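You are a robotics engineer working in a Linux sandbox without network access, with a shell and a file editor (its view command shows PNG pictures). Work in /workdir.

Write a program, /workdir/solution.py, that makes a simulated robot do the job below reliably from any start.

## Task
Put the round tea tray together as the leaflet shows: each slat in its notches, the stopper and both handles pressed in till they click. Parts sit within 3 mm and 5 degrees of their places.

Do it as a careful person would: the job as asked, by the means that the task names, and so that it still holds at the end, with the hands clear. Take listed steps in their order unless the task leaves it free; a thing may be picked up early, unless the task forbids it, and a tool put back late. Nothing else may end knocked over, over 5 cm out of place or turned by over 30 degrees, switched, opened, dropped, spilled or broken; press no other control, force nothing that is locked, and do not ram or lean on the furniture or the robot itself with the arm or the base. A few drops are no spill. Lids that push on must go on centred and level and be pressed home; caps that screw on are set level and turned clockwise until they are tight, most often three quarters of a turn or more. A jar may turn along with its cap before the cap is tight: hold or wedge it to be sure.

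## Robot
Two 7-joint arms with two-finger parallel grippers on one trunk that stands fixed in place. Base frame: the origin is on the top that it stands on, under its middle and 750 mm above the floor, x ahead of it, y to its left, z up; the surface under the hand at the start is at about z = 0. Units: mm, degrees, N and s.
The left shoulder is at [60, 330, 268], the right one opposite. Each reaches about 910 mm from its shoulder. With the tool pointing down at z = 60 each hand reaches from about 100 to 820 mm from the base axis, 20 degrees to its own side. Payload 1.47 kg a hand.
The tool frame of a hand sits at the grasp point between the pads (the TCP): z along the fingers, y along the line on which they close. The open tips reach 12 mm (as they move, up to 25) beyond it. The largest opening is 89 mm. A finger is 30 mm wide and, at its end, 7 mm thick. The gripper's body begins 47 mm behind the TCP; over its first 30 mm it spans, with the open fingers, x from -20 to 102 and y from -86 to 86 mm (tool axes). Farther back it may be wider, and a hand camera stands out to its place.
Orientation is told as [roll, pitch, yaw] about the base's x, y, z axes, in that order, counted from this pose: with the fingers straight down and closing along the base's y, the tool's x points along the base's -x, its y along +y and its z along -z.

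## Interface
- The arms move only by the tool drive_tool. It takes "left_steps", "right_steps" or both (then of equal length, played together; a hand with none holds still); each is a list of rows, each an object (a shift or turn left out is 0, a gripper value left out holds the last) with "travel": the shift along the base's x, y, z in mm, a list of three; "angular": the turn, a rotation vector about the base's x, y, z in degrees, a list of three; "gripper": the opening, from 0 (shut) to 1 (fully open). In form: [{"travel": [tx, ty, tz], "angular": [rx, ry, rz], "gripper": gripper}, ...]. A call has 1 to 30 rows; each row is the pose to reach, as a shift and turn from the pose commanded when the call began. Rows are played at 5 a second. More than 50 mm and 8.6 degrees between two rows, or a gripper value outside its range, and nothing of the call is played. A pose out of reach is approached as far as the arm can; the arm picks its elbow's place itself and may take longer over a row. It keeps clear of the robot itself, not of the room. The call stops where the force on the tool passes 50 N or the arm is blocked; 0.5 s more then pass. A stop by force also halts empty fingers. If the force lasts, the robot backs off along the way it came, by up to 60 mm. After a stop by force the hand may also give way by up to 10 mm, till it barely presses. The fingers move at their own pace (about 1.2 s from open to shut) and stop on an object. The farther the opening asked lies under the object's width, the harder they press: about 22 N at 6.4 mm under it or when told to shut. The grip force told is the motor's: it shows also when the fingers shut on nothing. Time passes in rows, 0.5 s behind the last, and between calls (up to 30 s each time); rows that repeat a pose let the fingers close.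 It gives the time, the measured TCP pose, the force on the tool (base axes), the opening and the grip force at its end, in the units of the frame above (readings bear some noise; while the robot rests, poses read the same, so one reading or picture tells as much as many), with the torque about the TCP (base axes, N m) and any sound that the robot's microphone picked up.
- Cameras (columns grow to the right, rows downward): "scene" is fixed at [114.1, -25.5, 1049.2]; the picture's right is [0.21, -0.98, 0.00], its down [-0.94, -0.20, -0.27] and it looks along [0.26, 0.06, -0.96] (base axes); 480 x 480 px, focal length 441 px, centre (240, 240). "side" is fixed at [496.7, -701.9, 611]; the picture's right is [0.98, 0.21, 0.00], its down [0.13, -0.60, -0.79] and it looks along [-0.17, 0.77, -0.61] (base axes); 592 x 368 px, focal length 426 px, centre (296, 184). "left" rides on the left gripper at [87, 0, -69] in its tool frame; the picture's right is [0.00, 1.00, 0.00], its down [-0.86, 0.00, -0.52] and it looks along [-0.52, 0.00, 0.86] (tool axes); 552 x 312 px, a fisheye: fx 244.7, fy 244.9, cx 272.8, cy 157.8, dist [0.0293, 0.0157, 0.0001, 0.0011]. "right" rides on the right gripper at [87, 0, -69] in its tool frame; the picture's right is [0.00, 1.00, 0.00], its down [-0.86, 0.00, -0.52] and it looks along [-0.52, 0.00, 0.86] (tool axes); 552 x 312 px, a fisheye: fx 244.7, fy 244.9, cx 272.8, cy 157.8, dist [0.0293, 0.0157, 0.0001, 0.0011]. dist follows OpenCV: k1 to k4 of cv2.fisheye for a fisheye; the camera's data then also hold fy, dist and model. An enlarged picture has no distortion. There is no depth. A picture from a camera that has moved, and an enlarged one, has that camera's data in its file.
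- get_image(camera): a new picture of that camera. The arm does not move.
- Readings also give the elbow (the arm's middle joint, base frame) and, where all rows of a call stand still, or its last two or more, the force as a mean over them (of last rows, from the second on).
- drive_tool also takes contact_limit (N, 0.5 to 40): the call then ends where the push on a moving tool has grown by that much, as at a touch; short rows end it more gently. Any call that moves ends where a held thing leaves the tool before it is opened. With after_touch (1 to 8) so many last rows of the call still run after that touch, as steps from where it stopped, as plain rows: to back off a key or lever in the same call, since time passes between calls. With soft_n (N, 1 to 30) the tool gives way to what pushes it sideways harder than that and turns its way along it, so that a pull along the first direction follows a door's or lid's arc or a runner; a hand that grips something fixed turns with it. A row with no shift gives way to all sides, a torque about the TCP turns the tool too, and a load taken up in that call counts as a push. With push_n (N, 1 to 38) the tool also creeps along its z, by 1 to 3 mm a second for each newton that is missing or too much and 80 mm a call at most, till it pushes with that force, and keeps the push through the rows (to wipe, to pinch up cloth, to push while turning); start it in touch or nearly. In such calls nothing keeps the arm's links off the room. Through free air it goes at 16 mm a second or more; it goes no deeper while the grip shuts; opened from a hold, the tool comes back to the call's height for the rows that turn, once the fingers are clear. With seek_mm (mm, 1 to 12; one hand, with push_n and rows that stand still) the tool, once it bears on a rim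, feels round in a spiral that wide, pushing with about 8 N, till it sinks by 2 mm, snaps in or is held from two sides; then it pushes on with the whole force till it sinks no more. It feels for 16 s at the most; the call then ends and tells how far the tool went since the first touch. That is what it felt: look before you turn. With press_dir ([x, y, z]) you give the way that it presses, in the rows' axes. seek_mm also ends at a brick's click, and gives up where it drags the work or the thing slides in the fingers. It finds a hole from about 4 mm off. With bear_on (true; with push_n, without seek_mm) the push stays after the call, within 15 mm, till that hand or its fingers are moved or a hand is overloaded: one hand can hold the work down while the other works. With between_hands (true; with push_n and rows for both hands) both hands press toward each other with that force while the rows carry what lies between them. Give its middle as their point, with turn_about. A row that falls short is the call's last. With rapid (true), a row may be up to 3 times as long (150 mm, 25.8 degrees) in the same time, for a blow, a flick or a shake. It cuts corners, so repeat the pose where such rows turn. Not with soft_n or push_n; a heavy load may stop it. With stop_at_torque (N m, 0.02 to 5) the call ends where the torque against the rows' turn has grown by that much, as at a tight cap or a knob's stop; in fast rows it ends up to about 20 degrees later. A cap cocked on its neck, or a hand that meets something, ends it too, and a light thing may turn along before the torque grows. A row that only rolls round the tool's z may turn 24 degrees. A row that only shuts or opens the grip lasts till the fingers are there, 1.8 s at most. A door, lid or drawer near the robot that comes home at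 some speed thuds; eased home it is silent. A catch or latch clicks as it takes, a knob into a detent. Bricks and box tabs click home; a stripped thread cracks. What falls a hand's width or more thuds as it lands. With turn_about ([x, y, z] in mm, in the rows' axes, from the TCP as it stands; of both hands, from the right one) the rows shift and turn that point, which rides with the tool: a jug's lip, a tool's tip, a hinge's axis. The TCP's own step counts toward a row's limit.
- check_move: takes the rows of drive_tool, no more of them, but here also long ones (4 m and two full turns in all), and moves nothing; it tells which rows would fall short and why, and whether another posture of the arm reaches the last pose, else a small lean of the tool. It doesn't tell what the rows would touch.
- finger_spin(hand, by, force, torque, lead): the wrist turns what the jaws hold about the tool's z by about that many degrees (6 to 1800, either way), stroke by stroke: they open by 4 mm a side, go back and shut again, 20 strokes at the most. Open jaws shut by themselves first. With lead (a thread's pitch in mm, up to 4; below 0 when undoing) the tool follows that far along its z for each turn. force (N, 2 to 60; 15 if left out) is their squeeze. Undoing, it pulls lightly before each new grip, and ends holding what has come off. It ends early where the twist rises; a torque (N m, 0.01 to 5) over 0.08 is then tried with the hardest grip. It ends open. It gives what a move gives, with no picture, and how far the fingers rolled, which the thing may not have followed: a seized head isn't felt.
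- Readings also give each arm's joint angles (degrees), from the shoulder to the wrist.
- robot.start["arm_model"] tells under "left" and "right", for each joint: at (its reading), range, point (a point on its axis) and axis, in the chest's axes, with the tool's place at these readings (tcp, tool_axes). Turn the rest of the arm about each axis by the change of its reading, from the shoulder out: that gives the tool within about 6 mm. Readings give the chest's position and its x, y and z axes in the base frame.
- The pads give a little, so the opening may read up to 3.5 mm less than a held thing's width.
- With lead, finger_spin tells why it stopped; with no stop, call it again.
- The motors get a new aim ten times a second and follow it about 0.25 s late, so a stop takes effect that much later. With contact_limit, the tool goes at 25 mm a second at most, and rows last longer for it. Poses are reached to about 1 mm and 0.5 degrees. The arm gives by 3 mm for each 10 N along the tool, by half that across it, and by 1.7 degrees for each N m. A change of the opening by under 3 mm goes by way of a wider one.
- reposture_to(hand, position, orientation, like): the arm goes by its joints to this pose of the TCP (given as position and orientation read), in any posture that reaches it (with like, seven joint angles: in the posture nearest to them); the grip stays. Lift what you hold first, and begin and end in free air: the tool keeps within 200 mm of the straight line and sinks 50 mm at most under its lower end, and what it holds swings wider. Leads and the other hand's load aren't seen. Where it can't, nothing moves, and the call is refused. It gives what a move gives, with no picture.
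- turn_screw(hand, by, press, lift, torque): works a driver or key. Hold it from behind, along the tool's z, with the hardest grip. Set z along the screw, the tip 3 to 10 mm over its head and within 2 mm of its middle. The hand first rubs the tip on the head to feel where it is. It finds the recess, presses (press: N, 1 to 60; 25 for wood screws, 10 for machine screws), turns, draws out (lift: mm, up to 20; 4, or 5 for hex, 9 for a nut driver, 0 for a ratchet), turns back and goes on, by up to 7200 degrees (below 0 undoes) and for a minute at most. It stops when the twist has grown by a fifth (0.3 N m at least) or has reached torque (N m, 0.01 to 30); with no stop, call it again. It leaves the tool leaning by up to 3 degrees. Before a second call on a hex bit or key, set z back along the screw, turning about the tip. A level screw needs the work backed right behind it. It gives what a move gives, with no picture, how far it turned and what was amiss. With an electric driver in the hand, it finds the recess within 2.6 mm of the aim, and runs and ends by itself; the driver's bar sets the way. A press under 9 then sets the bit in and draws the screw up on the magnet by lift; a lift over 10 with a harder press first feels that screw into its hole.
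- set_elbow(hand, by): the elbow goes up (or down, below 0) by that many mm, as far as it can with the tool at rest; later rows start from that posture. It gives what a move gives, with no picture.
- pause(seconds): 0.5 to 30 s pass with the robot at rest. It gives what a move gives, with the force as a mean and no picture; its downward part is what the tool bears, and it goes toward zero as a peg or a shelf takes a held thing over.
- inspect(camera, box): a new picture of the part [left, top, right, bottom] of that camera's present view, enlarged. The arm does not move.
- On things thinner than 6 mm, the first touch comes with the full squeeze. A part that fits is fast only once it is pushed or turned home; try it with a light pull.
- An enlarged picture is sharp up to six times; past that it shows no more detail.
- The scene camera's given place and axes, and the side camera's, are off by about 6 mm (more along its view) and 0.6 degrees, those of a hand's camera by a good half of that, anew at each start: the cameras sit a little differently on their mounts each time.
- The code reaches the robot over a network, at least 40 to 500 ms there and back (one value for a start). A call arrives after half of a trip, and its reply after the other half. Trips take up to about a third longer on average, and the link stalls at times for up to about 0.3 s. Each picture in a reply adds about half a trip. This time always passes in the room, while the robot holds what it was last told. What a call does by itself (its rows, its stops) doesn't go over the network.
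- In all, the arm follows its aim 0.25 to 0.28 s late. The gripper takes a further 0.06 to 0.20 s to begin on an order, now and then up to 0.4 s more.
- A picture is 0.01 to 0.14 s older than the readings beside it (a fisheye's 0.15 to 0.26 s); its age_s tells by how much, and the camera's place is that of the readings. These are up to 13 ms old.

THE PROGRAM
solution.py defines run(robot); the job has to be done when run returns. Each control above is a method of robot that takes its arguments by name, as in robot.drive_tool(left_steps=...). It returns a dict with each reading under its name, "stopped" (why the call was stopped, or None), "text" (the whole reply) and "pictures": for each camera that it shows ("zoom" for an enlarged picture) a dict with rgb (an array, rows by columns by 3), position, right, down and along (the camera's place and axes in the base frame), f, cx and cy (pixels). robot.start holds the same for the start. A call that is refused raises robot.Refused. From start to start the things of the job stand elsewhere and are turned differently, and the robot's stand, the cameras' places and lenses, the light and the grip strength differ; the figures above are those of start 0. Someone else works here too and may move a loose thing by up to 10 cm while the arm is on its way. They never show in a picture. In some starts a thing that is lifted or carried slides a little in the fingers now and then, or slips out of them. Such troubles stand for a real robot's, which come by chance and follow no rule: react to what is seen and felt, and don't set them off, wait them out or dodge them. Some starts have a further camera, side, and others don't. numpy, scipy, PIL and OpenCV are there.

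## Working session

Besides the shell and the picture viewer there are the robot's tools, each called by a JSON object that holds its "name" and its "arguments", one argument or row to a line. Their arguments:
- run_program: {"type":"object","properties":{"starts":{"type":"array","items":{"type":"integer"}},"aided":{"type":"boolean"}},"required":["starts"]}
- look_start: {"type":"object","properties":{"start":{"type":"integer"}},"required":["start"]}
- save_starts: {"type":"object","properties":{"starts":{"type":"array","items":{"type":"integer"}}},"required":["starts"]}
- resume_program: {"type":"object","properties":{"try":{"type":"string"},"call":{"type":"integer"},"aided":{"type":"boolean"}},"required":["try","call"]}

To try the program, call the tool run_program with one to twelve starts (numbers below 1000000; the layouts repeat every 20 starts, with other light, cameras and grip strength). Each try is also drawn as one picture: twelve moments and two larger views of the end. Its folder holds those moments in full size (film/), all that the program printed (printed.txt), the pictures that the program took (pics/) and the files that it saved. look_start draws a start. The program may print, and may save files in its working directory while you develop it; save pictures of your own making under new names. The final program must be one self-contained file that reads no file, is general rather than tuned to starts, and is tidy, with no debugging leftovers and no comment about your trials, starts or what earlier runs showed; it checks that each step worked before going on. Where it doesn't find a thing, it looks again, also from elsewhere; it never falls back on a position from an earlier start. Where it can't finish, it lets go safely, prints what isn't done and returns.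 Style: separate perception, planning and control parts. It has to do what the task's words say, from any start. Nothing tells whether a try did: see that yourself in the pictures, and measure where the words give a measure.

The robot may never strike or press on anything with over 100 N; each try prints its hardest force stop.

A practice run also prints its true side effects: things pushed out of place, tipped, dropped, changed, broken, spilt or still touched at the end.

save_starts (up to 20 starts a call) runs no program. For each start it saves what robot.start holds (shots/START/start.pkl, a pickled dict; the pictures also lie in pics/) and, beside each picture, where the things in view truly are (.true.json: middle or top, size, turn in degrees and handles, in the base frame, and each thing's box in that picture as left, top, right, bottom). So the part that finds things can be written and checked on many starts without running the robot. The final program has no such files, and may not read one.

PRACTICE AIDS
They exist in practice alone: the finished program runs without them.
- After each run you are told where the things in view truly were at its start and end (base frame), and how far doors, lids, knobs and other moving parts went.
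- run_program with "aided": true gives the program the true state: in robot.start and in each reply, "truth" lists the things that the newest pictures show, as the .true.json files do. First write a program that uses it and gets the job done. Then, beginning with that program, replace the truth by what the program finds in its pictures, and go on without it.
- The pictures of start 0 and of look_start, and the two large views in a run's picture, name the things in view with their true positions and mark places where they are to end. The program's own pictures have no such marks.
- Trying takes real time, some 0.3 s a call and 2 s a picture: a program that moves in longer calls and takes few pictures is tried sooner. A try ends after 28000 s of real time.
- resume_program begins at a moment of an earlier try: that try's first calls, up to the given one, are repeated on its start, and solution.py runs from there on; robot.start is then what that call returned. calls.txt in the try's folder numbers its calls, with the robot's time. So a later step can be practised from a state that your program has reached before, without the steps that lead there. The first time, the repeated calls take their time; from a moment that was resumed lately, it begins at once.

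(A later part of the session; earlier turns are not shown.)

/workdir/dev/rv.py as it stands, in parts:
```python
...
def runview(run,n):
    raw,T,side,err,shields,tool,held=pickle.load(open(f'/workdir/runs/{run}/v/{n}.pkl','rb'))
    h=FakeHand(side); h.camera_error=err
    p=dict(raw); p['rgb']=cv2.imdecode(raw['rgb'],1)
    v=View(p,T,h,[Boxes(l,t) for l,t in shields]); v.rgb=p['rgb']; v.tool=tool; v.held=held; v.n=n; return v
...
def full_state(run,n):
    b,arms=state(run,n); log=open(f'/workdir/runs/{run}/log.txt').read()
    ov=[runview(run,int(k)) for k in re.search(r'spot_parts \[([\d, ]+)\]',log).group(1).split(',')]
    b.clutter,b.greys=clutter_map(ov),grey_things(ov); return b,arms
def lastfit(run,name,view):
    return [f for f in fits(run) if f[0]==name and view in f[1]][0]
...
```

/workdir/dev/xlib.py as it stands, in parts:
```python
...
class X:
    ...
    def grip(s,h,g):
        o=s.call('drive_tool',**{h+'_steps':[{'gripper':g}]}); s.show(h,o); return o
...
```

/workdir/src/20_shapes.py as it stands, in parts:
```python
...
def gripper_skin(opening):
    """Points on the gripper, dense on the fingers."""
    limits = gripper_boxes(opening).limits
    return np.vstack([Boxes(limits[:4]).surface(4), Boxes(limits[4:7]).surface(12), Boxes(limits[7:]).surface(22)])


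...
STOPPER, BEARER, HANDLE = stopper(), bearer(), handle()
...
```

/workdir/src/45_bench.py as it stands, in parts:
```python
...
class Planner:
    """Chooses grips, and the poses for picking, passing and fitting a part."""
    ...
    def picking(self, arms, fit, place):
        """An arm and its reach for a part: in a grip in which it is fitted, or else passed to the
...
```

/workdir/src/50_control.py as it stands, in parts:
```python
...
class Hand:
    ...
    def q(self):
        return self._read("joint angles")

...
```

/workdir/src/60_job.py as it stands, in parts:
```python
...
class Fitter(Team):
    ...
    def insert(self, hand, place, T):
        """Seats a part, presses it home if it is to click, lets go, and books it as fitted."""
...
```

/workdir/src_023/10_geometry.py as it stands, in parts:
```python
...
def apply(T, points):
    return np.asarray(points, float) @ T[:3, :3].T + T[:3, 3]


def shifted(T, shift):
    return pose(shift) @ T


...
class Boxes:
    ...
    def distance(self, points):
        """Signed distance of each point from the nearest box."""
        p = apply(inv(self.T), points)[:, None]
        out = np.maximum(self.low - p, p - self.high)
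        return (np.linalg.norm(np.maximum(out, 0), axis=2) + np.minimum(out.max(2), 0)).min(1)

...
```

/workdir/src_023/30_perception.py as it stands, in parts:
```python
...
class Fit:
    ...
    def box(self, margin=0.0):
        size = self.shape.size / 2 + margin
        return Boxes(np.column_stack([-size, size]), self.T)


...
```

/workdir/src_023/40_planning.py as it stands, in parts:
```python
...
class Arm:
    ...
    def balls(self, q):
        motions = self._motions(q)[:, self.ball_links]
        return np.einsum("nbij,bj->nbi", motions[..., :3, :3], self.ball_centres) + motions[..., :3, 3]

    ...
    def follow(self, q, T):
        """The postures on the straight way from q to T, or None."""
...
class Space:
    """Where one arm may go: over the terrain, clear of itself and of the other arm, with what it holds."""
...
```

```bash
cd /workdir && sed -n '484,488p' runs/026_start512/calls.txt | cut -c1-300; ls runs/026_start512/pics | head; cat > /tmp/t2.py <<'EOF'
import sys; sys.path.insert(0,'/workdir/dev')
from rv import *
import glob
run='026_start512'; n=max(int(f.split('_')[-1][:-4]) for f in glob.glob(f'/workdir/runs/{run}/state_*'))
b,arms=full_state(run,n); a=arms[0]
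v=runview(run,481); H=v.tool
f=Fit(lastfit(run,'measure_part',474)[3],HANDLE); b.loose=[f]; b.greys=b.greys[f.box().distance(b.greys)>40]
P=Planner(b,f); arm,r=P.picking(arms,f,b.places[-1]); print(r.T.round(2),r.q.round(),r.grip.cost)
sp=Space(a,P.air,8)
for dz in (0,10,20,30,45,64):
    T=shifted(r.T,dz*Z); q=a.follow(r.q,T)[-1]; balls=a.balls(q)[0]
    sk=apply(T,gripper_skin(8)); inner=a.ball_links<=2
    d=np.linalg.norm(sk[:,None]-balls[inner],axis=2)-a.radii[inner]; i,j=np.unravel_index(d.argmin(),d.shape)
    rr=np.linalg.norm(sk[:,:2]-a.shoulder[:2],axis=1); k=rr.argmin()
    print(dz,q.round(),'min skin-ball %.1f'%d.min(),gripper_skin(8)[i].round(),sk[i].round(),balls[inner][j].round(),'rmin %.0f'%rr[k],gripper_skin(8)[k].round(),sk[k].round())
EOF
python /tmp/t2.py
```

```text
484 918.6 s drive_tool
485 920.7 s drive_tool
486 923.3 s drive_tool
487 925.0 s drive_tool
488 927.2 s drive_tool
000_left.json
000_left.png
000_right.json
000_right.png
000_scene.json
000_scene.png
000_side.json
000_side.png
008_zoom.json
008_zoom.png
[[   0.7    -0.59   -0.41  176.41]
 [  -0.66   -0.75   -0.06 -320.73]
 [  -0.27    0.32   -0.91   48.5 ]
 [   0.      0.      0.      1.  ]] [  7. -35.   0. 170.  -1.  70.  48.] 4.5625
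0 [  6. -31.  -0. 177.  -1.  58.  48.] min skin-ball 24.0 [-16.  55. -29.] [ 145. -350.   97.] [  60. -330.  118.] rmin 87 [-16.  55. -29.] [ 145. -350.   97.]
10 [  6. -34.  -0. 176.  -1.  62.  48.] min skin-ball 22.2 [-16.  55. -29.] [ 145. -350.  107.] [  60. -330.  118.] rmin 87 [-16.  55. -29.] [ 145. -350.  107.]
20 [  6. -36.  -0. 176.  -1.  65.  48.] min skin-ball 21.5 [-16.  55. -29.] [ 145. -350.  117.] [  60. -330.  118.] rmin 87 [-16.  55. -29.] [ 145. -350.  117.]
30 [  6. -39.  -0. 175.  -1.  68.  48.] min skin-ball 21.9 [-16.  55. -29.] [ 145. -350.  127.] [  60. -330.  118.] rmin 87 [-16.  55. -29.] [ 145. -350.  127.]
45 [  6. -42.  -0. 174.  -1.  73.  48.] min skin-ball 24.2 [-16.  11.  25.] [ 149. -320.   79.] [  60. -330.   68.] rmin 87 [-16.  55. -29.] [ 145. -350.  142.]
64 [  7. -45.  -0. 172.  -1.  78.  48.] min skin-ball 21.8 [-16.  55. -29.] [ 145. -350.  161.] [  60. -330.  168.] rmin 87 [-16.  55. -29.] [ 145. -350.  161.]
```

View /workdir/runs/026_start512/film.png

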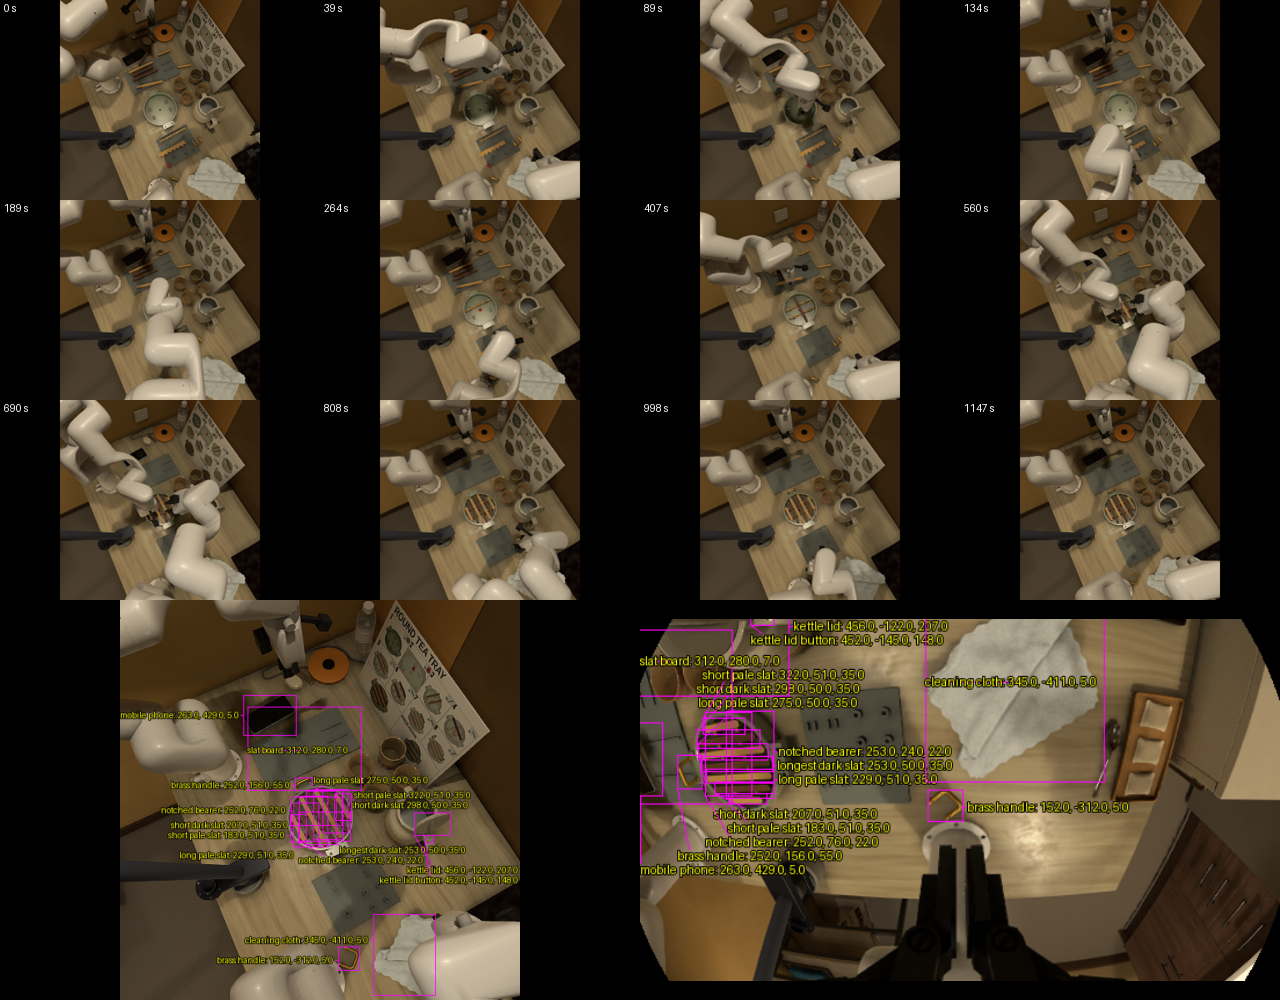

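```bash
cd /workdir; wc -l src/*; cat src/00_head* src/20_shapes*
```

```text
    21 src/00_head.py
   140 src/10_geometry.py
   220 src/20_shapes.py
   507 src/30_perception.py
   294 src/40_planning.py
   326 src/45_bench.py
   208 src/50_control.py
   579 src/60_job.py
  2295 total
"""Puts the round tea tray together in the leaflet's order.

The hand cameras survey the table, are calibrated on the tub and then measure
each part before it is gripped, in the fingers and after it is fitted. A part
that lies the wrong way up is passed from one hand to the other.

Sections: geometry, shapes, perception, planning, control, the job.
"""
import itertools
import re
from collections import Counter
from contextlib import suppress
from dataclasses import dataclass
from functools import lru_cache, partial

import cv2
import numpy as np
from scipy import ndimage
from scipy.optimize import linear_sum_assignment
from scipy.spatial import ConvexHull, cKDTree
from scipy.spatial.transform import Rotation
# ======================================================================
# Shapes: the gripper, the tub and the parts, with the ways to hold them
# ======================================================================

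FULL_OPENING = 89.0
HALF_FINGER = 15.5
CAMERA_MOUNT = pose((86.7, 0, -69.2), frame_from(x=Y, z=(-0.5177, 0, 0.8556)))


def tip_reach(opening):
    """How far the finger tips stand beyond the TCP."""
    return np.sqrt(55.0 ** 2 - (opening / 2 - 9) ** 2) - 30.2


def gripper_boxes(opening):
    """The gripper in its tool frame; the first four boxes are the fingers."""
    y, tip, x = opening / 2, tip_reach(opening), HALF_FINGER
    fingers = [(-x, x, s * y, s * (y + 7), tip - 40, tip) for s in (1, -1)]
    fingers += [(-9, 9, s * (y + 7), s * (y + 13.5), tip - 40, tip - 10.5) for s in (1, -1)]
    linkage = [(-x, x, s * max(y - 8, 0), s * (y + 19), tip - 56, tip - 38) for s in (1, -1)]
    linkage += [(-x, x, -52 - 0.38 * opening, 52 + 0.38 * opening, -85, tip - 54)]
    body = [(-22, 30, -52, 52, -80, -46), (-38, 38, -52, 52, -175, -78), (-57, -33, -16, 16, -119, -80),
            (70, 110, -14, 14, -98, -62), (30, 85, -14, 14, -125, -80), (-38, 38, -38, 38, -250, -175)]
    return Boxes(fingers + linkage + body)


@lru_cache(maxsize=64)
def gripper_skin(opening):
    """Points on the gripper, dense on the fingers."""
    limits = gripper_boxes(opening).limits
    return np.vstack([Boxes(limits[:4]).surface(4), Boxes(limits[4:7]).surface(12), Boxes(limits[7:]).surface(22)])


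def tint(red=0.0, yellow=0.0, light=0.0):
    """Weights on log R, G, B that measure red over green, green over blue, and brightness."""
    return np.array([red, yellow - red, -yellow], np.float32) + np.float32(light / 3)


LIGHT = tint(light=1)
# A finish is the tint by which it stands out, and the range of its red against its yellow.
PALE, DARK = (tint(0.3, 0.8, 0.18), (-9, 0.055)), (tint(1, -0.2, 0.06), (0.035, 0.6))
BRASS, RED = (tint(0, 0.7, 0.12), (-9, 0.07)), (tint(0.6, -0.2, 0), (0.45, 9))


def block(x0, x1, y0, y1, z0, z1):
    return np.array(list(itertools.product((x0, x1), (y0, y1), (z0, z1))), float)


def turned(*profile, x=0.0):
    """Corners of an upright round piece with the given (radius, height) rings."""
    return np.vstack([ring(radius, z, 24, (x, 0)) for radius, z in profile])


@dataclass(eq=False)
class Grip:
    T: np.ndarray       # the tool in the part's frame
    width: float
    cost: float
    fits: bool          # the part can be fitted in this grip


def grips(point, approach, closing, width, cost=0.0, fits=False, leans=(0, 15, -15, 30, -30)):
    """Grips whose finger tips reach down to point, both ways round and leaning about the closing line."""
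    found = []
    for sign, lean in itertools.product((1, -1), leans):
        upright = frame_from(y=sign * np.asarray(closing), z=approach)
        R = upright @ rot(lean * Y)
        low_corner = -np.sign(lean) * HALF_FINGER * R[:, 0]
        aside = low_corner @ upright[:, 0] * (1 - 0.8 * min(abs(lean) / 30, 1))
        tips = np.asarray(point, float) - low_corner + aside * upright[:, 0]
        found.append(Grip(pose(tips - tip_reach(width) * R[:, 2], R), width, cost + (lean / 20) ** 2, fits))
    return found


class Shape:
    """A part as convex pieces about its middle: x along it, z up when it is fitted."""

    def __init__(self, name, finish, pieces, symmetries, holds):
        self.name, self.kind, self.pieces, self.symmetries = name, name.split()[-1], pieces, symmetries
        self.tint, self.shade = finish
        self.long = self.kind in ("slat", "bearer")
        self.corners = np.vstack(pieces)
        self.size = np.ptp(self.corners, axis=0)
        self.grips = sorted(holds, key=lambda grip: grip.cost)
        self.skin = np.vstack([self._skin(piece) for piece in pieces])
        self.outline = self.skin[np.unique(np.floor(self.skin / 5), axis=0, return_index=True)[1]]

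    @staticmethod
    def _skin(piece):
        lines = [np.linspace(a, b, int((b - a) / 1.2) + 2) for a, b in zip(piece.min(0), piece.max(0))]
        grid = np.stack(np.meshgrid(*lines), -1).reshape(-1, 3)
        faces = ConvexHull(piece).equations
        outside = (grid @ faces[:, :3].T + faces[:, 3]).max(1)
        return grid[(outside < 0.1) & (outside > -1.2)]

    def resembles(self, other):
        return other is self or (self.long and other.long)

    def lying_at(self, position, turn):
        """The ways in which the part may rest at a place; turn is the heading of a long part."""
        ways = {"slat": [(turn, 0), (turn, 90)],
                "bearer": [(turn, roll) for roll in (0, 90, -90, 180)],
                "handle": [(yaw, roll) for yaw in range(0, 360, 30) for roll in (0, 90) if roll or yaw < 180],
                "stopper": [(0, 0), (0, 180)] + [(yaw, roll) for yaw in range(0, 360, 45) for roll in (40, 100)]}
        return [pose(position, rot(yaw * Z) @ rot(roll * X)) for yaw, roll in ways[self.kind]]

    def error(self, A, B):
        """Distance and angle between two poses of the part, allowing for its symmetry."""
        if self.kind == "stopper":
            return gap(A, B)[0], angle_between(A[:3, 2], B[:3, 2])
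        return min((gap(A @ S, B) for S in self.symmetries), key=lambda pair: pair[1])


HALF_TURN = [pose(), spin(180 * Z)]
NOTCH_PITCH = 23.0


def slat(name, finish, length):
    profile = (5.8, -7), (6.5, -6.3), (6.5, 6.3), (5.8, 7)
    pieces = [np.vstack([turned(*profile, x=s * (length / 2 - 6.5)) for s in (1, -1)])]
    holds = []
    for x, s in itertools.product((0, 15, -15, 35, -35, 50, -50), (1, -1)):
        if abs(x) < length / 2 - 5:
            holds += grips((x, 0, 0), -s * Z, Y, 13, (x / 20) ** 2, fits=True)
            holds += grips((x, -s, 0), -s * Y, Z, 14, abs(abs(x) - 40) / 8)
    return Shape(name, finish, pieces, HALF_TURN + [spin(180 * X), spin(180 * Y)], holds)


def bearer():
    pieces = [block(-79, 79, -4, 4, -12, 6)]
    for middle in NOTCH_PITCH * np.arange(-3.5, 4):
        a, b = np.clip([middle - 4.6, middle + 4.6], -79, 79)
        top = np.where(np.abs([a, b]) < 79, [a + 1.5, b - 1.5], [a, b])
        pieces.append(np.vstack([block(a, b, -4, 4, 5, 10.5), block(*top, -4, 4, 11, 12)]))
    holds = []
    for x in (0, 15, -15, 28, -28):
        holds += grips((x, 0, -2), -Z, Y, 8, (x / 20) ** 2, fits=True)
    for x, s in itertools.product((23, -23, 46, -46, 68, -68), (1, -1)):
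        holds += grips((x, -2 * s, 0), -s * Y, Z, 24, abs(abs(x) - 46) / 15, leans=(0, 10, -10))
        holds += grips((x, 0, 2 * s), s * Z, Y, 8, abs(abs(x) - 46) / 15)
    return Shape("bearer", PALE, pieces, HALF_TURN, holds)


def handle():
    def section(s, angle):
        out = np.array([s * np.cos(np.radians(angle)), 0, np.sin(np.radians(angle))])
        return np.array([s * 11, 0, 7.5]) + 10 * out + ring(4, 0, 16)[:, :2] @ np.array([out, Y])

    pieces = [np.vstack([section(1, 90), section(-1, 90)])]
    for s in (1, -1):
        pieces += [np.vstack([section(s, a), section(s, a + 22.5)]) for a in np.arange(0, 90, 22.5)]
        pieces += [turned((r, z0), (r, z1), x=21 * s) for r, z0, z1 in ((4, -12, 7.5), (5.5, -14.5, -11.5), (3, -21.5, -14))]
    holds = []
    for s in (1, -1):
        holds += grips((8 * s, 0, 0), -Z, Y, 8, fits=True, leans=(0, 15, -15, 30, -30, 40, -40))
        holds += grips((5 * s, 0, 0), -Z, Y, 8, 0.3, fits=True, leans=(0, 15, -15))
        holds += grips((17 * s, 0, 0), -Z, Y, 8, 2.5, fits=True, leans=(0, 15, -15, 30, -30, 36, -36))
        holds += grips((24 * s, 0, 0), -Z, Y, 8, 4)
        holds += grips((0, -3 * s, 5), -s * Y, X, 50, leans=(0, 10, -10, 20, -20))
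        holds += grips((0, -3 * s, 9), -s * Y, X, 50, 1, leans=(0, 10, -10))
        holds += grips((0, -3 * s, -14), -s * Y, X, 53, 2, leans=(0, 10, -10))
        holds += grips((0, -3 * s, 17.5), -s * Y, Z, 8, 3, leans=(22, -22, 30, -30, 40, -40))
    holds += grips((0, 0, -6), -Z, X, 50, 5, fits=True)
    return Shape("handle", BRASS, pieces, HALF_TURN, holds)


def stopper():
    pieces = [turned((3.8, -11), (4.6, -10.2), (4.6, -4)), turned((9.5, -5), (9.5, -2)), turned((7, -3), (7, 9.5), (5.8, 11))]
    turns = [spin(angle * Z) for angle in range(0, 360, 30)]
    holds = grips((0, 0, -0.5), -Z, Y, 14, fits=True, leans=(0, 15, 22, 30, 37, 44))
    holds += grips((0, 0, 3.5), -Z, Y, 14, 1, fits=True, leans=(0, 20))
    holds += grips((0, 0, -1), Z, Y, 19, leans=(0, 20)) + grips((9, 0, -1), Z, Y, 19, 1.5, leans=(0,))
    holds += grips((0, 0, -6), Z, Y, 9, 1, leans=(0,))
    holds += grips((-5, 0, -15), -X, Y, 19, leans=(0,))
    holds += grips((-5.5, 0, -3.5), -X, Y, 19, 1, leans=(25, -25, 35, -35, 45, -45))
    holds = [Grip(S @ grip.T, grip.width, grip.cost, grip.fits) for grip in holds for S in turns]
    return Shape("stopper", RED, pieces, turns, holds)


STOPPER, BEARER, HANDLE = stopper(), bearer(), handle()
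SLATS = [slat("longest dark slat", DARK, 168), slat("long pale slat", PALE, 161),
         slat("short dark slat", DARK, 138), slat("short pale slat", PALE, 84)]

# The tub's frame: x along the bearers, y from ear to ear, z up from the table.
TUB_RADIUS, TUB_HEIGHT, TUB_FLOOR = 95.0, 42.0, 10.0
BEARER_Y, HOLE_X, HOLE_Y = 26.3, 21.0, 106.1
BOARD_HEIGHT, CLOTH_HEIGHT = 7.5, 17.0


@dataclass(eq=False)
class Place:
    """Where a part belongs in the tub's frame; it enters its seat depth mm above that."""
    shape: Shape
    T: np.ndarray
    depth: float
    clicks: bool = False


def leaflet():
    """The places in the order in which they are filled."""
    places = [Place(STOPPER, pose((0, 0, TUB_FLOOR + 5)), 6, clicks=True)]
    places += [Place(BEARER, pose((0, s * BEARER_Y, TUB_FLOOR + 12)), 12) for s in (1, -1)]
    for notch in (0, 1, -1, 2, -2, 3, -3):
        places.append(Place(SLATS[abs(notch)], pose((notch * NOTCH_PITCH, 0, TUB_FLOOR + 25), rot(90 * Z)), 6))
    return places + [Place(HANDLE, pose((0, s * HOLE_Y, TUB_HEIGHT + 13.3)), 8, clicks=True) for s in (1, -1)]


def tub_boxes():
    """The tub's outer form, with its ears."""
    body = [(-x, x, -y, y, 0, TUB_HEIGHT) for x, y, _ in ring(TUB_RADIUS + 1, 0, 60)[1:15]]
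    return Boxes(body + [(-32, 32, -115, 115, TUB_HEIGHT - 10, TUB_HEIGHT)])


@lru_cache(maxsize=1)
def tub_skin():
    """Points over the tub's floor, rim and ears."""
    x, y = np.mgrid[-96:96:0.7, -116:116:0.7].reshape(2, -1)
    radius = np.hypot(x, y)
    inside = (radius < TUB_RADIUS) | ((np.abs(x) < 32) & (np.abs(y) < 115.2))
    return np.column_stack([x, y, np.where(radius > 88, TUB_HEIGHT, TUB_FLOOR)])[inside]
```

```bash
cd /workdir; cat src/45_bench*
```

```text
LOW_THINGS = 56.0       # the parts, the tub and their holders all stay under this height
SPIRE_HEIGHT = 265.0    # tall things are given this height at least, as a thin top such as an open lid may go unseen
SPARE_OPENING, LEAST_SPARE = 9.0, 3.7
DRAG = 18.0             # how far a part is dragged to make room for the fingers
BASE_SIZES = (85, 62), (74, 190)        # radius and height of the foot and the column of an arm


class Bench:
    """What is known of the table: the tub, the parts and what stands around them."""

    def __init__(self, arms, postures):
        self.arms = arms
        self.side = max(np.max([arm.balls(q)[0][:, 1] + arm.radii for arm, q in zip(arms, postures)]), 475)
        self.stands = [column((30, 0), 60, 900)] + [column(arm.shoulder[:2], *size) for arm in arms for size in BASE_SIZES]
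        self.fixed = Terrain((-700, self.side)).at_least(280, 200).at_least(400, 550)
        self.tall, self.greys, self.margin = np.empty((0, 3)), np.empty((0, 3)), 0
        self.tub, self.loose, self.fitted = None, [], {}
        self.clutter, self.mishaps, self.bumps = None, [], []

    def take_in(self, tall, margin):
        """Replaces the cautious guess at the surroundings by the tall points that were seen."""
        known = [arm.shoulder for arm in self.arms] + [self.tub[:3, 3]]
        self.tall = solid_points(tall[cKDTree(np.array(known)[:, :2]).query(tall[:, :2])[0] > 122])
        self.margin = margin
        self.bound()

    def bound(self):
        """Fences the table in at a wall that was seen, or else not far beyond the parts."""
        spread = np.vstack([fit.cloud for fit in self.loose]).max(0) if self.loose else np.array([520, 560])
        tall = self.tall[self.tall[:, 2] > LOW_THINGS]
        wall = tall[(tall[:, 1] > 460) & (tall[:, 0] < 520), 1]
        side = max(np.median(wall) - 12 if len(wall) else spread[1] + 55, self.side)
        spires = tall[(tall[:, 2] > 175) & (tall[:, 0] < 560) & (tall[:, 1] < 460)]
        spires[:, 2] = np.maximum(spires[:, 2] + 15, SPIRE_HEIGHT)
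        self.fixed = Terrain((-700, side)).plus([tall], self.margin).filled(71).plus([spires], 25).plus(self.stands, 2)
        self.fixed = self.fixed.at_least(400, max(spread[0] + 110, 660))

    def may_hold_parts(self, points):
        """Whether points lie on the open table, near enough to the tub and off the known parts."""
        taken = self.fixed.plus([fit.cloud + 99 * Z for fit in self.fitted_parts() + self.loose], 3)
        near = np.linalg.norm(points[..., :2] - self.tub[:2, 3], axis=-1) < 560
        return near & (taken.clearance(points * (1, 1, 0) + (LOW_THINGS + 8) * Z) > 0)

    def fitted_parts(self):
        return [Fit(self.tub @ T, place.shape) for place, T in self.fitted.items()]

    def unbook(self, place, fit):
        """Counts a fitted part as loose again."""
        del self.fitted[place]
        self.loose.append(fit)

    def on_tray(self, points):
        return np.linalg.norm(points[..., :2] - self.tub[:2, 3], axis=-1) < TUB_RADIUS + 3

    def screens(self, fit):
        """The tub as boxes, if a loose part lies beside it."""
        return [] if self.on_tray(fit.T[:3, 3]) else [tub_boxes().at(self.tub)]

    def covers(self, without=None):
        """Boxes round the fitted and the long parts but one, for telling what they hide."""
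        parts = [Fit(self.tub @ T, place.shape) for place, T in self.fitted.items() if place is not without]
        return [fit.box() for fit in parts + [fit for fit in self.loose if fit.shape.long] if fit is not without]

    def terrain(self, without=None):
        """Everything on the table but one part, and but the board or cloth on which that lies."""
        if self.tub is None:
            return self.fixed
        tray = [apply(self.tub, tub_skin())] + [fit.cloud for fit in self.fitted_parts()]
        others = [fit.cloud for fit in self.loose if fit is not without]
        if without is None or without.cloud[:, 2].min() < 4:
            others.append(self.greys)
        return self.fixed.plus(tray + self.bumps, 0).plus(others, 2)

    def airspace(self):
        return self.terrain().at_least(LOW_THINGS)

    def goal(self, place):
        """The pose for a part. The bearers have play along their slots, and the slats follow their notches."""
        if place.shape.kind != "slat":
            return self.tub @ place.T
        sides = np.array([BEARER_Y, -BEARER_Y])
        slats = [T[0, 3] - other.T[0, 3] + (sides - T[1, 3]) * T[0, 0] / T[1, 0]
                 for other, T in self.fitted.items() if other.shape.kind == "slat"]
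        left, right = np.mean(slats, 0) if slats else [T[0, 3] for other, T in self.fitted.items() if other.shape is BEARER]
        skew = np.clip(np.degrees((right - left) / (2 * BEARER_Y)), -3, 3)
        return self.tub @ shifted(place.T, (left + right) / 2 * X) @ spin(skew * Z)

    def stray_slat(self):
        """The fitted slat that lies farthest from its place, and the way there. Sideways they all move as one."""
        ways = {place: (place.T - T)[:3, 3] for place, T in self.fitted.items() if place.shape.kind == "slat"}
        place = max(ways, key=lambda place: abs(ways[place][1]))
        sideways = np.median([way[0] for way in ways.values()])
        return Fit(self.tub @ self.fitted[place], place.shape), self.tub[:3, :3] @ (sideways, ways[place][1], 0)

    def rank(self, fit):
        """Lower for the loose part that is better taken first; one that lies on the tray must go first."""
        failures = sum(np.linalg.norm(T[:2, 3] - fit.T[:2, 3]) < 25 for T in self.mishaps)
        return 0.3 * (failures // 3) - fit.support - 10 * self.on_tray(fit.T[:3, 3])

    def hemmed_in(self, fit):
        """Whether the fingers have come down more than once on something beside a part."""
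        return sum(fit.box().distance(bump).min() < 25 for bump in self.bumps) > 1

    def doubt_obstacles(self, fit):
        """Forgets the low things that were thought to lie beside a part."""
        self.greys = self.greys[fit.box().distance(self.greys) > 40]
        self.bumps.clear()

    def wariness(self, T):
        """A cost for tool poses near which something went wrong."""
        return 3.0 * sum(distance < 12 and angle < 20 for distance, angle in (gap(T, other) for other in self.mishaps))


def viewpoint(target, distance, yaw, pitch):
    """The tool pose from which the hand camera looks at a target."""
    R = tool_rotation(yaw, pitch)
    return pose(target - R @ (distance * CAMERA_MOUNT[:3, :3] @ unit((0, -0.07, 1)) + CAMERA_MOUNT[:3, 3]), R)


CLOSE_VIEWS = sorted(itertools.product(range(-140, 141, 20), (0, 20, 40, 55, -15, -30), (1, 1.25, 1.5, 1.9)),
                     key=lambda view: (view[0] / 70) ** 2 + ((view[1] - 10) / 35) ** 2 + 6 * view[2])
ROUND_VIEWS = [(-110, 5, 1), (-55, 50, 1), (0, 0, 1), (55, 50, 1), (110, 5, 1), (55, -10, 1), (-55, -10, 1), (0, 35, 1)]


def awkwardness(arm, T):
    """From 0 to 1, how far the wrist has to roll from the middle of its range."""
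    return angle_between(T[:3, 0] * (1, 1, 0), (T[:3, 3] - arm.shoulder) * (1, 1, 0)) / 180


def backed(T, distance):
    """A tool pose drawn back along the fingers."""
    return T @ pose(-distance * Z)


def hands_clear(taker, held_width, taken_width, margin=2.4):
    """Whether a second tool, at pose taker in the first one's frame, can come and take over without touching."""
    moments = [(held_width, taken_width + SPARE_OPENING, backed(taker, d)) for d in (0, 15, 40)]
    moments += [(held_width + SPARE_OPENING, taken_width, shifted(taker, d * Z)) for d in (0, 15, 40)]
    return all(gripper_boxes(first).distance(apply(T, gripper_skin(round(second)))).min() > margin
               for first, second, T in moments)


@lru_cache(maxsize=None)
def tilted(shape, grip, roll):
    """The tool in a part's frame when a grip is tilted across it, and how wide the part then is between the fingers."""
    if not roll:
        return grip.T, grip.width
    tip = tip_reach(grip.width)
    T = swung(grip.T, apply(grip.T, (tip - 2) * Z), roll * grip.T[:3, 0])
    x, y, z = apply(inv(T), shape.skin).T
    between = np.r_[y[(np.abs(x) < HALF_FINGER) & (z < tip)], 0]
    return T @ pose((between.min() + between.max()) / 2 * Y), max(np.ptp(between), grip.width)


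@dataclass
class Reach:
    """A tool pose, the pose in free air from which the tool goes there straight, and the posture at that."""
    T: np.ndarray
    hover: np.ndarray
    q: np.ndarray
    grip: Grip = None
    opening: float = None


class Planner:
    """Chooses grips, and the poses for picking, passing and fitting a part."""

    def __init__(self, bench, without=None):
        self.bench, self.ground, self.air = bench, bench.terrain(without), bench.airspace()
        self.fits_in = lru_cache(None)(lambda arm, place, grip: bool(self.fitting(arm, place, inv(grip.T), grip.width)))

    def aims(self, place, held, width):
        """The tool poses that put a part, held at pose held, in its place and leave room for the fingers."""
        close = Space(None, self.ground, width + 2)
        poses = (self.bench.goal(place) @ S @ inv(held) for S in place.shape.symmetries)
        return [T for T in poses if T[2, 2] < -0.68 and close.hand_room(T) > -1.5]

    def fitting(self, arm, place, held, width):
        """How an arm fits a part that it holds, or None."""
        space = Space(arm, self.air, width, apply(held, place.shape.outline))
        for T in sorted(self.aims(place, held, width), key=lambda T: awkwardness(arm, T) + self.bench.wariness(T)):
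            hover = shifted(T, max(LOW_THINGS + 8 - apply(T, space.skin)[:, 2].min(), 20) * Z)
            q = space.posture(hover, 4, then=[T])
            if q is not None:
                return Reach(T, hover, q)
        return None

    def passings(self, giver, taker, place, held, width):
        """Yields the reaches of two arms for passing a part into a grip in which it can be fitted."""
        load = apply(held, place.shape.outline)
        space = Space(giver, self.air, width, load)
        usable = (grip for grip in place.shape.grips if grip.fits and hands_clear(held @ grip.T, width, grip.width)
                  and self.fits_in(taker, place, grip))
        for grip in itertools.islice(usable, 6):
            for T in self._meetings(giver, taker, held, held @ grip.T):
                q = space.posture(T, 15, then=[backed(T, 75)])
                if q is None:
                    continue
                theirs, other = T @ held @ grip.T, giver.obstacle(q, load)
                near = Space(taker, self.air, grip.width + SPARE_OPENING, other=other, hands_meet=True)
                far = Space(taker, self.air, grip.width + SPARE_OPENING, other=other)
                taken = near.posture(backed(theirs, 85), 10, then=[theirs])
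                if taken is not None and near.hand_room(theirs) > 15 and far.clearances(taken).min() > 0:
                    yield Reach(T, T, q), Reach(theirs, backed(theirs, 85), taken, grip, grip.width + SPARE_OPENING)
                    break

    def _meetings(self, giver, taker, held, theirs):
        """Poses for the giving tool in which both tools come from their own sides, the lower ones first."""
        across = unit(Z - theirs[:3, 2])
        down = unit(Z + theirs[:3, 2] + 0.01 * X) if theirs[2, 2] > -0.95 else X
        own = frame_from(x=across, y=down)
        toward = unit(taker.shoulder - giver.shoulder)
        options = []
        for x, z, tip, swing in itertools.product((290, 240), (130, 170, 220), (0, 30, -30, 60, -60, 90, 180), (0, 20, -20)):
            R = rot(swing * Z) @ rot(-tip * Y) @ frame_from(x=toward, y=-Z) @ own.T
            T = pose(np.array([x, self.bench.tub[1, 3] / 2, z]) - R @ held[:3, 3], R)
            options.append((z / 60 + abs(tip) / 40 + abs(swing) / 25 - x / 100 + self.bench.wariness(T), T))
        return [T for _, T in sorted(options, key=lambda option: option[0])[:40]]

    def pickings(self, arm, fit, serves, patience):
        """Yields the reaches for picking up a part in a grip that serves; gives up after some that do not."""
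        ground = self.ground.plus([column(fit.T[:2, 3], 60, max(fit.cloud[:, 2].min() - 1.5, 0))], 2)
        useless = []
        for T, grip, opening in self._holds(arm, fit):
            if grip in useless or len(useless) > patience:
                continue
            space, close = Space(arm, self.air, opening), Space(arm, ground, opening)
            hover = backed(T, max((LOW_THINGS + 8 - apply(T, space.skin)[:, 2].min()) / -T[2, 2], 45))
            clear = all(close.hand_room(blend(T, hover, share)) > -1 for share in (0, 0.2, 0.5))
            q = space.posture(hover, 4, then=[T, *self.lifting(T, fit)]) if clear else None
            if q is not None and serves(grip):
                yield Reach(T, hover, q, grip, opening)
            elif q is not None:
                useless.append(grip)

    def _holds(self, arm, fit):
        """Tool poses from above, with their grips and openings, the best first; some are tilted across the part."""
        options = []
        for grip, roll in itertools.product(fit.shape.grips, (0, 10, -10, 18, -18)):
            if roll and (fit.shape is STOPPER or grip.width > 20):
                continue
            T, width = tilted(fit.shape, grip, roll)
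            T = fit.T @ T
            if T[2, 2] < -0.69:
                slant = (angle_between(T[:3, 2], -Z) / 25) ** 2 + abs(roll) / 2.5
                cost = grip.cost + slant + awkwardness(arm, T) + self.bench.wariness(T)
                options += [(cost + extra, T, grip, width + spare)
                            for extra, spare in ((0, SPARE_OPENING), (4, LEAST_SPARE + 1))]
        return [option[1:] for option in sorted(options, key=lambda option: option[0])]

    def picking(self, arms, fit, place):
        """An arm and its reach for a part: in a grip in which it is fitted, or else passed to the
        other arm, or else in any grip, to lay it where it is easier to take."""
        def direct(arm, grip):
            return grip.fits and self.fits_in(arm, place, grip)

        def passed(arm, grip):
            return any(self.passings(arm, arms[arm is arms[0]], place, inv(grip.T), grip.width))

        for (serves, patience), arm in itertools.product(((direct, 30), (passed, 10), (lambda *_: True, 0)), arms):
            for reach in self.pickings(arm, fit, partial(serves, arm), patience):
                return arm, reach
        return None, None

    def lifting(self, T, fit):
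        """The tool poses that lift a part, first drawing it out from under the tub's ear if it lies there."""
        cloud, poses = apply(inv(self.bench.tub), fit.cloud), []
        under = cloud[(np.abs(cloud[:, 0]) < 35) & (np.abs(cloud[:, 1]) > 93) & (np.abs(cloud[:, 1]) < 118)]
        if len(under) and under[:, 2].max() < TUB_HEIGHT - 9:
            outward = np.sign(under[0, 1]) * (119 - np.abs(under[:, 1]).min()) * self.bench.tub[:3, 1]
            poses = [shifted(T, 4 * Z), shifted(T, 4 * Z + outward)]
        last = poses[-1] if poses else T
        return poses + [shifted(last, max(LOW_THINGS + 8 - fit.cloud[:, 2].min(), 25) * Z)]

    def pressings(self, arm, fit, way=0 * Z):
        """Yields the reaches for pressing on a part with the shut finger tips, and for going a way from there."""
        close, cloud, options = Space(arm, self.ground, 0), fit.cloud, []
        spots = [x * X for x in (0, 35, -35, 60, -60) if abs(x) < fit.shape.size[0] / 2] if fit.shape.long \
            else [(fit.shape.size[2] / 2 - 4) * Z]
        for spot, ahead, turn in itertools.product(spots, (0, 3, 6) if way.any() else (0,), range(0, 360, 90)):
            top = apply(fit.T, spot)
            top[2] = cloud[np.linalg.norm(cloud[:, :2] - top[:2], axis=1) < 8, 2].max()
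            T = pose(top + ahead * unit(way) + tip_reach(0) * Z, tool_rotation(heading(fit.T[:, 0]) + turn))
            crosswise = turn % 180 > 0
            cost = awkwardness(arm, T) + self.bench.wariness(T) + ahead / 3 + abs(spot[0]) / 20
            options.append((cost + (crosswise == way.any()), T))
        for _, T in sorted(options, key=lambda option: option[0]):
            hover = shifted(T, max(LOW_THINGS + 8 + tip_reach(0) - T[2, 3], 20) * Z)
            if min(close.hand_room(T), close.hand_room(shifted(T, way))) > 0.5:
                q = Space(arm, self.air, 0).posture(hover, 4, then=[shifted(T, -8 * Z), shifted(T, way)])
                if q is not None:
                    yield Reach(T, hover, q)

    def drags(self, fit):
        """The ways in which a part is free to be dragged, those toward open ground first."""
        across = rot((heading(fit.T[:, 0]) + 90) * Z) @ X
        ways = DRAG * (np.array([across, -across]) if fit.shape.long else ring(1, 0, 8))
        foot = apply(fit.T, fit.shape.outline) * (1, 1, 0) + (fit.cloud[:, 2].min() + 3) * Z
        around = (foot[::4, None] + np.vstack([ring(radius, 0, 8) for radius in (4, 12, 22, 40)])).reshape(-1, 3)

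        def blocked(points):
            return np.mean(self.ground.clearance(points) < 0)

        def crowding(way):
            toward_bumps = sum(unit(bump.mean(0) - fit.T[:3, 3]) @ unit(way) for bump in self.bench.bumps)
            return 10 * blocked(around + way) + toward_bumps + self.bench.wariness(shifted(fit.T, way)) / 2

        return sorted((way for way in ways if blocked(foot + way / 2) < blocked(foot) + 0.12), key=crowding)

    def restings(self, arm, shape, held, width):
        """Yields the reaches for laying a held part down level on bare table, well away from the arms' bases."""
        axis = held[:3, 0] if abs(held[1, 2]) > 0.7 else held[:3, 2]
        lean, load = (heading(axis[[2, 0]]) + 45) % 90 - 45, apply(held, shape.outline)
        close, space = Space(arm, self.ground, width + SPARE_OPENING + 6, load), Space(arm, self.air, width, load)
        options, cramped = [], self.ground.plus([self.bench.greys], 25)
        for x, y, yaw in itertools.product(range(-175, 176, 25), range(-300, 301, 30), range(0, 360, 90)):
            R, spot = tool_rotation(yaw) @ rot(-lean * Y), self.bench.tub[:2, 3] + (x, y)
            T = pose(np.r_[spot - (R @ held[:3, 3])[:2], -(load @ R[2]).min()], R)
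            if spot[0] > 175 and min(np.linalg.norm(spot - other.shoulder[:2]) for other in self.bench.arms) > 235:
                crowding = 100 * self.bench.clutter(apply(T, load)) + 5 * np.mean(cramped.clearance(apply(T, load) * (1, 1, 0)) < 0)
                options.append((crowding + awkwardness(arm, T) / 2, T))
        for _, T in sorted(options, key=lambda option: option[0]):
            hover = shifted(T, (LOW_THINGS + 8) * Z)
            q = space.posture(hover, 4, then=[T]) if close.hand_room(T) > -3 else None
            if q is not None:
                yield Reach(T, hover, q)
```

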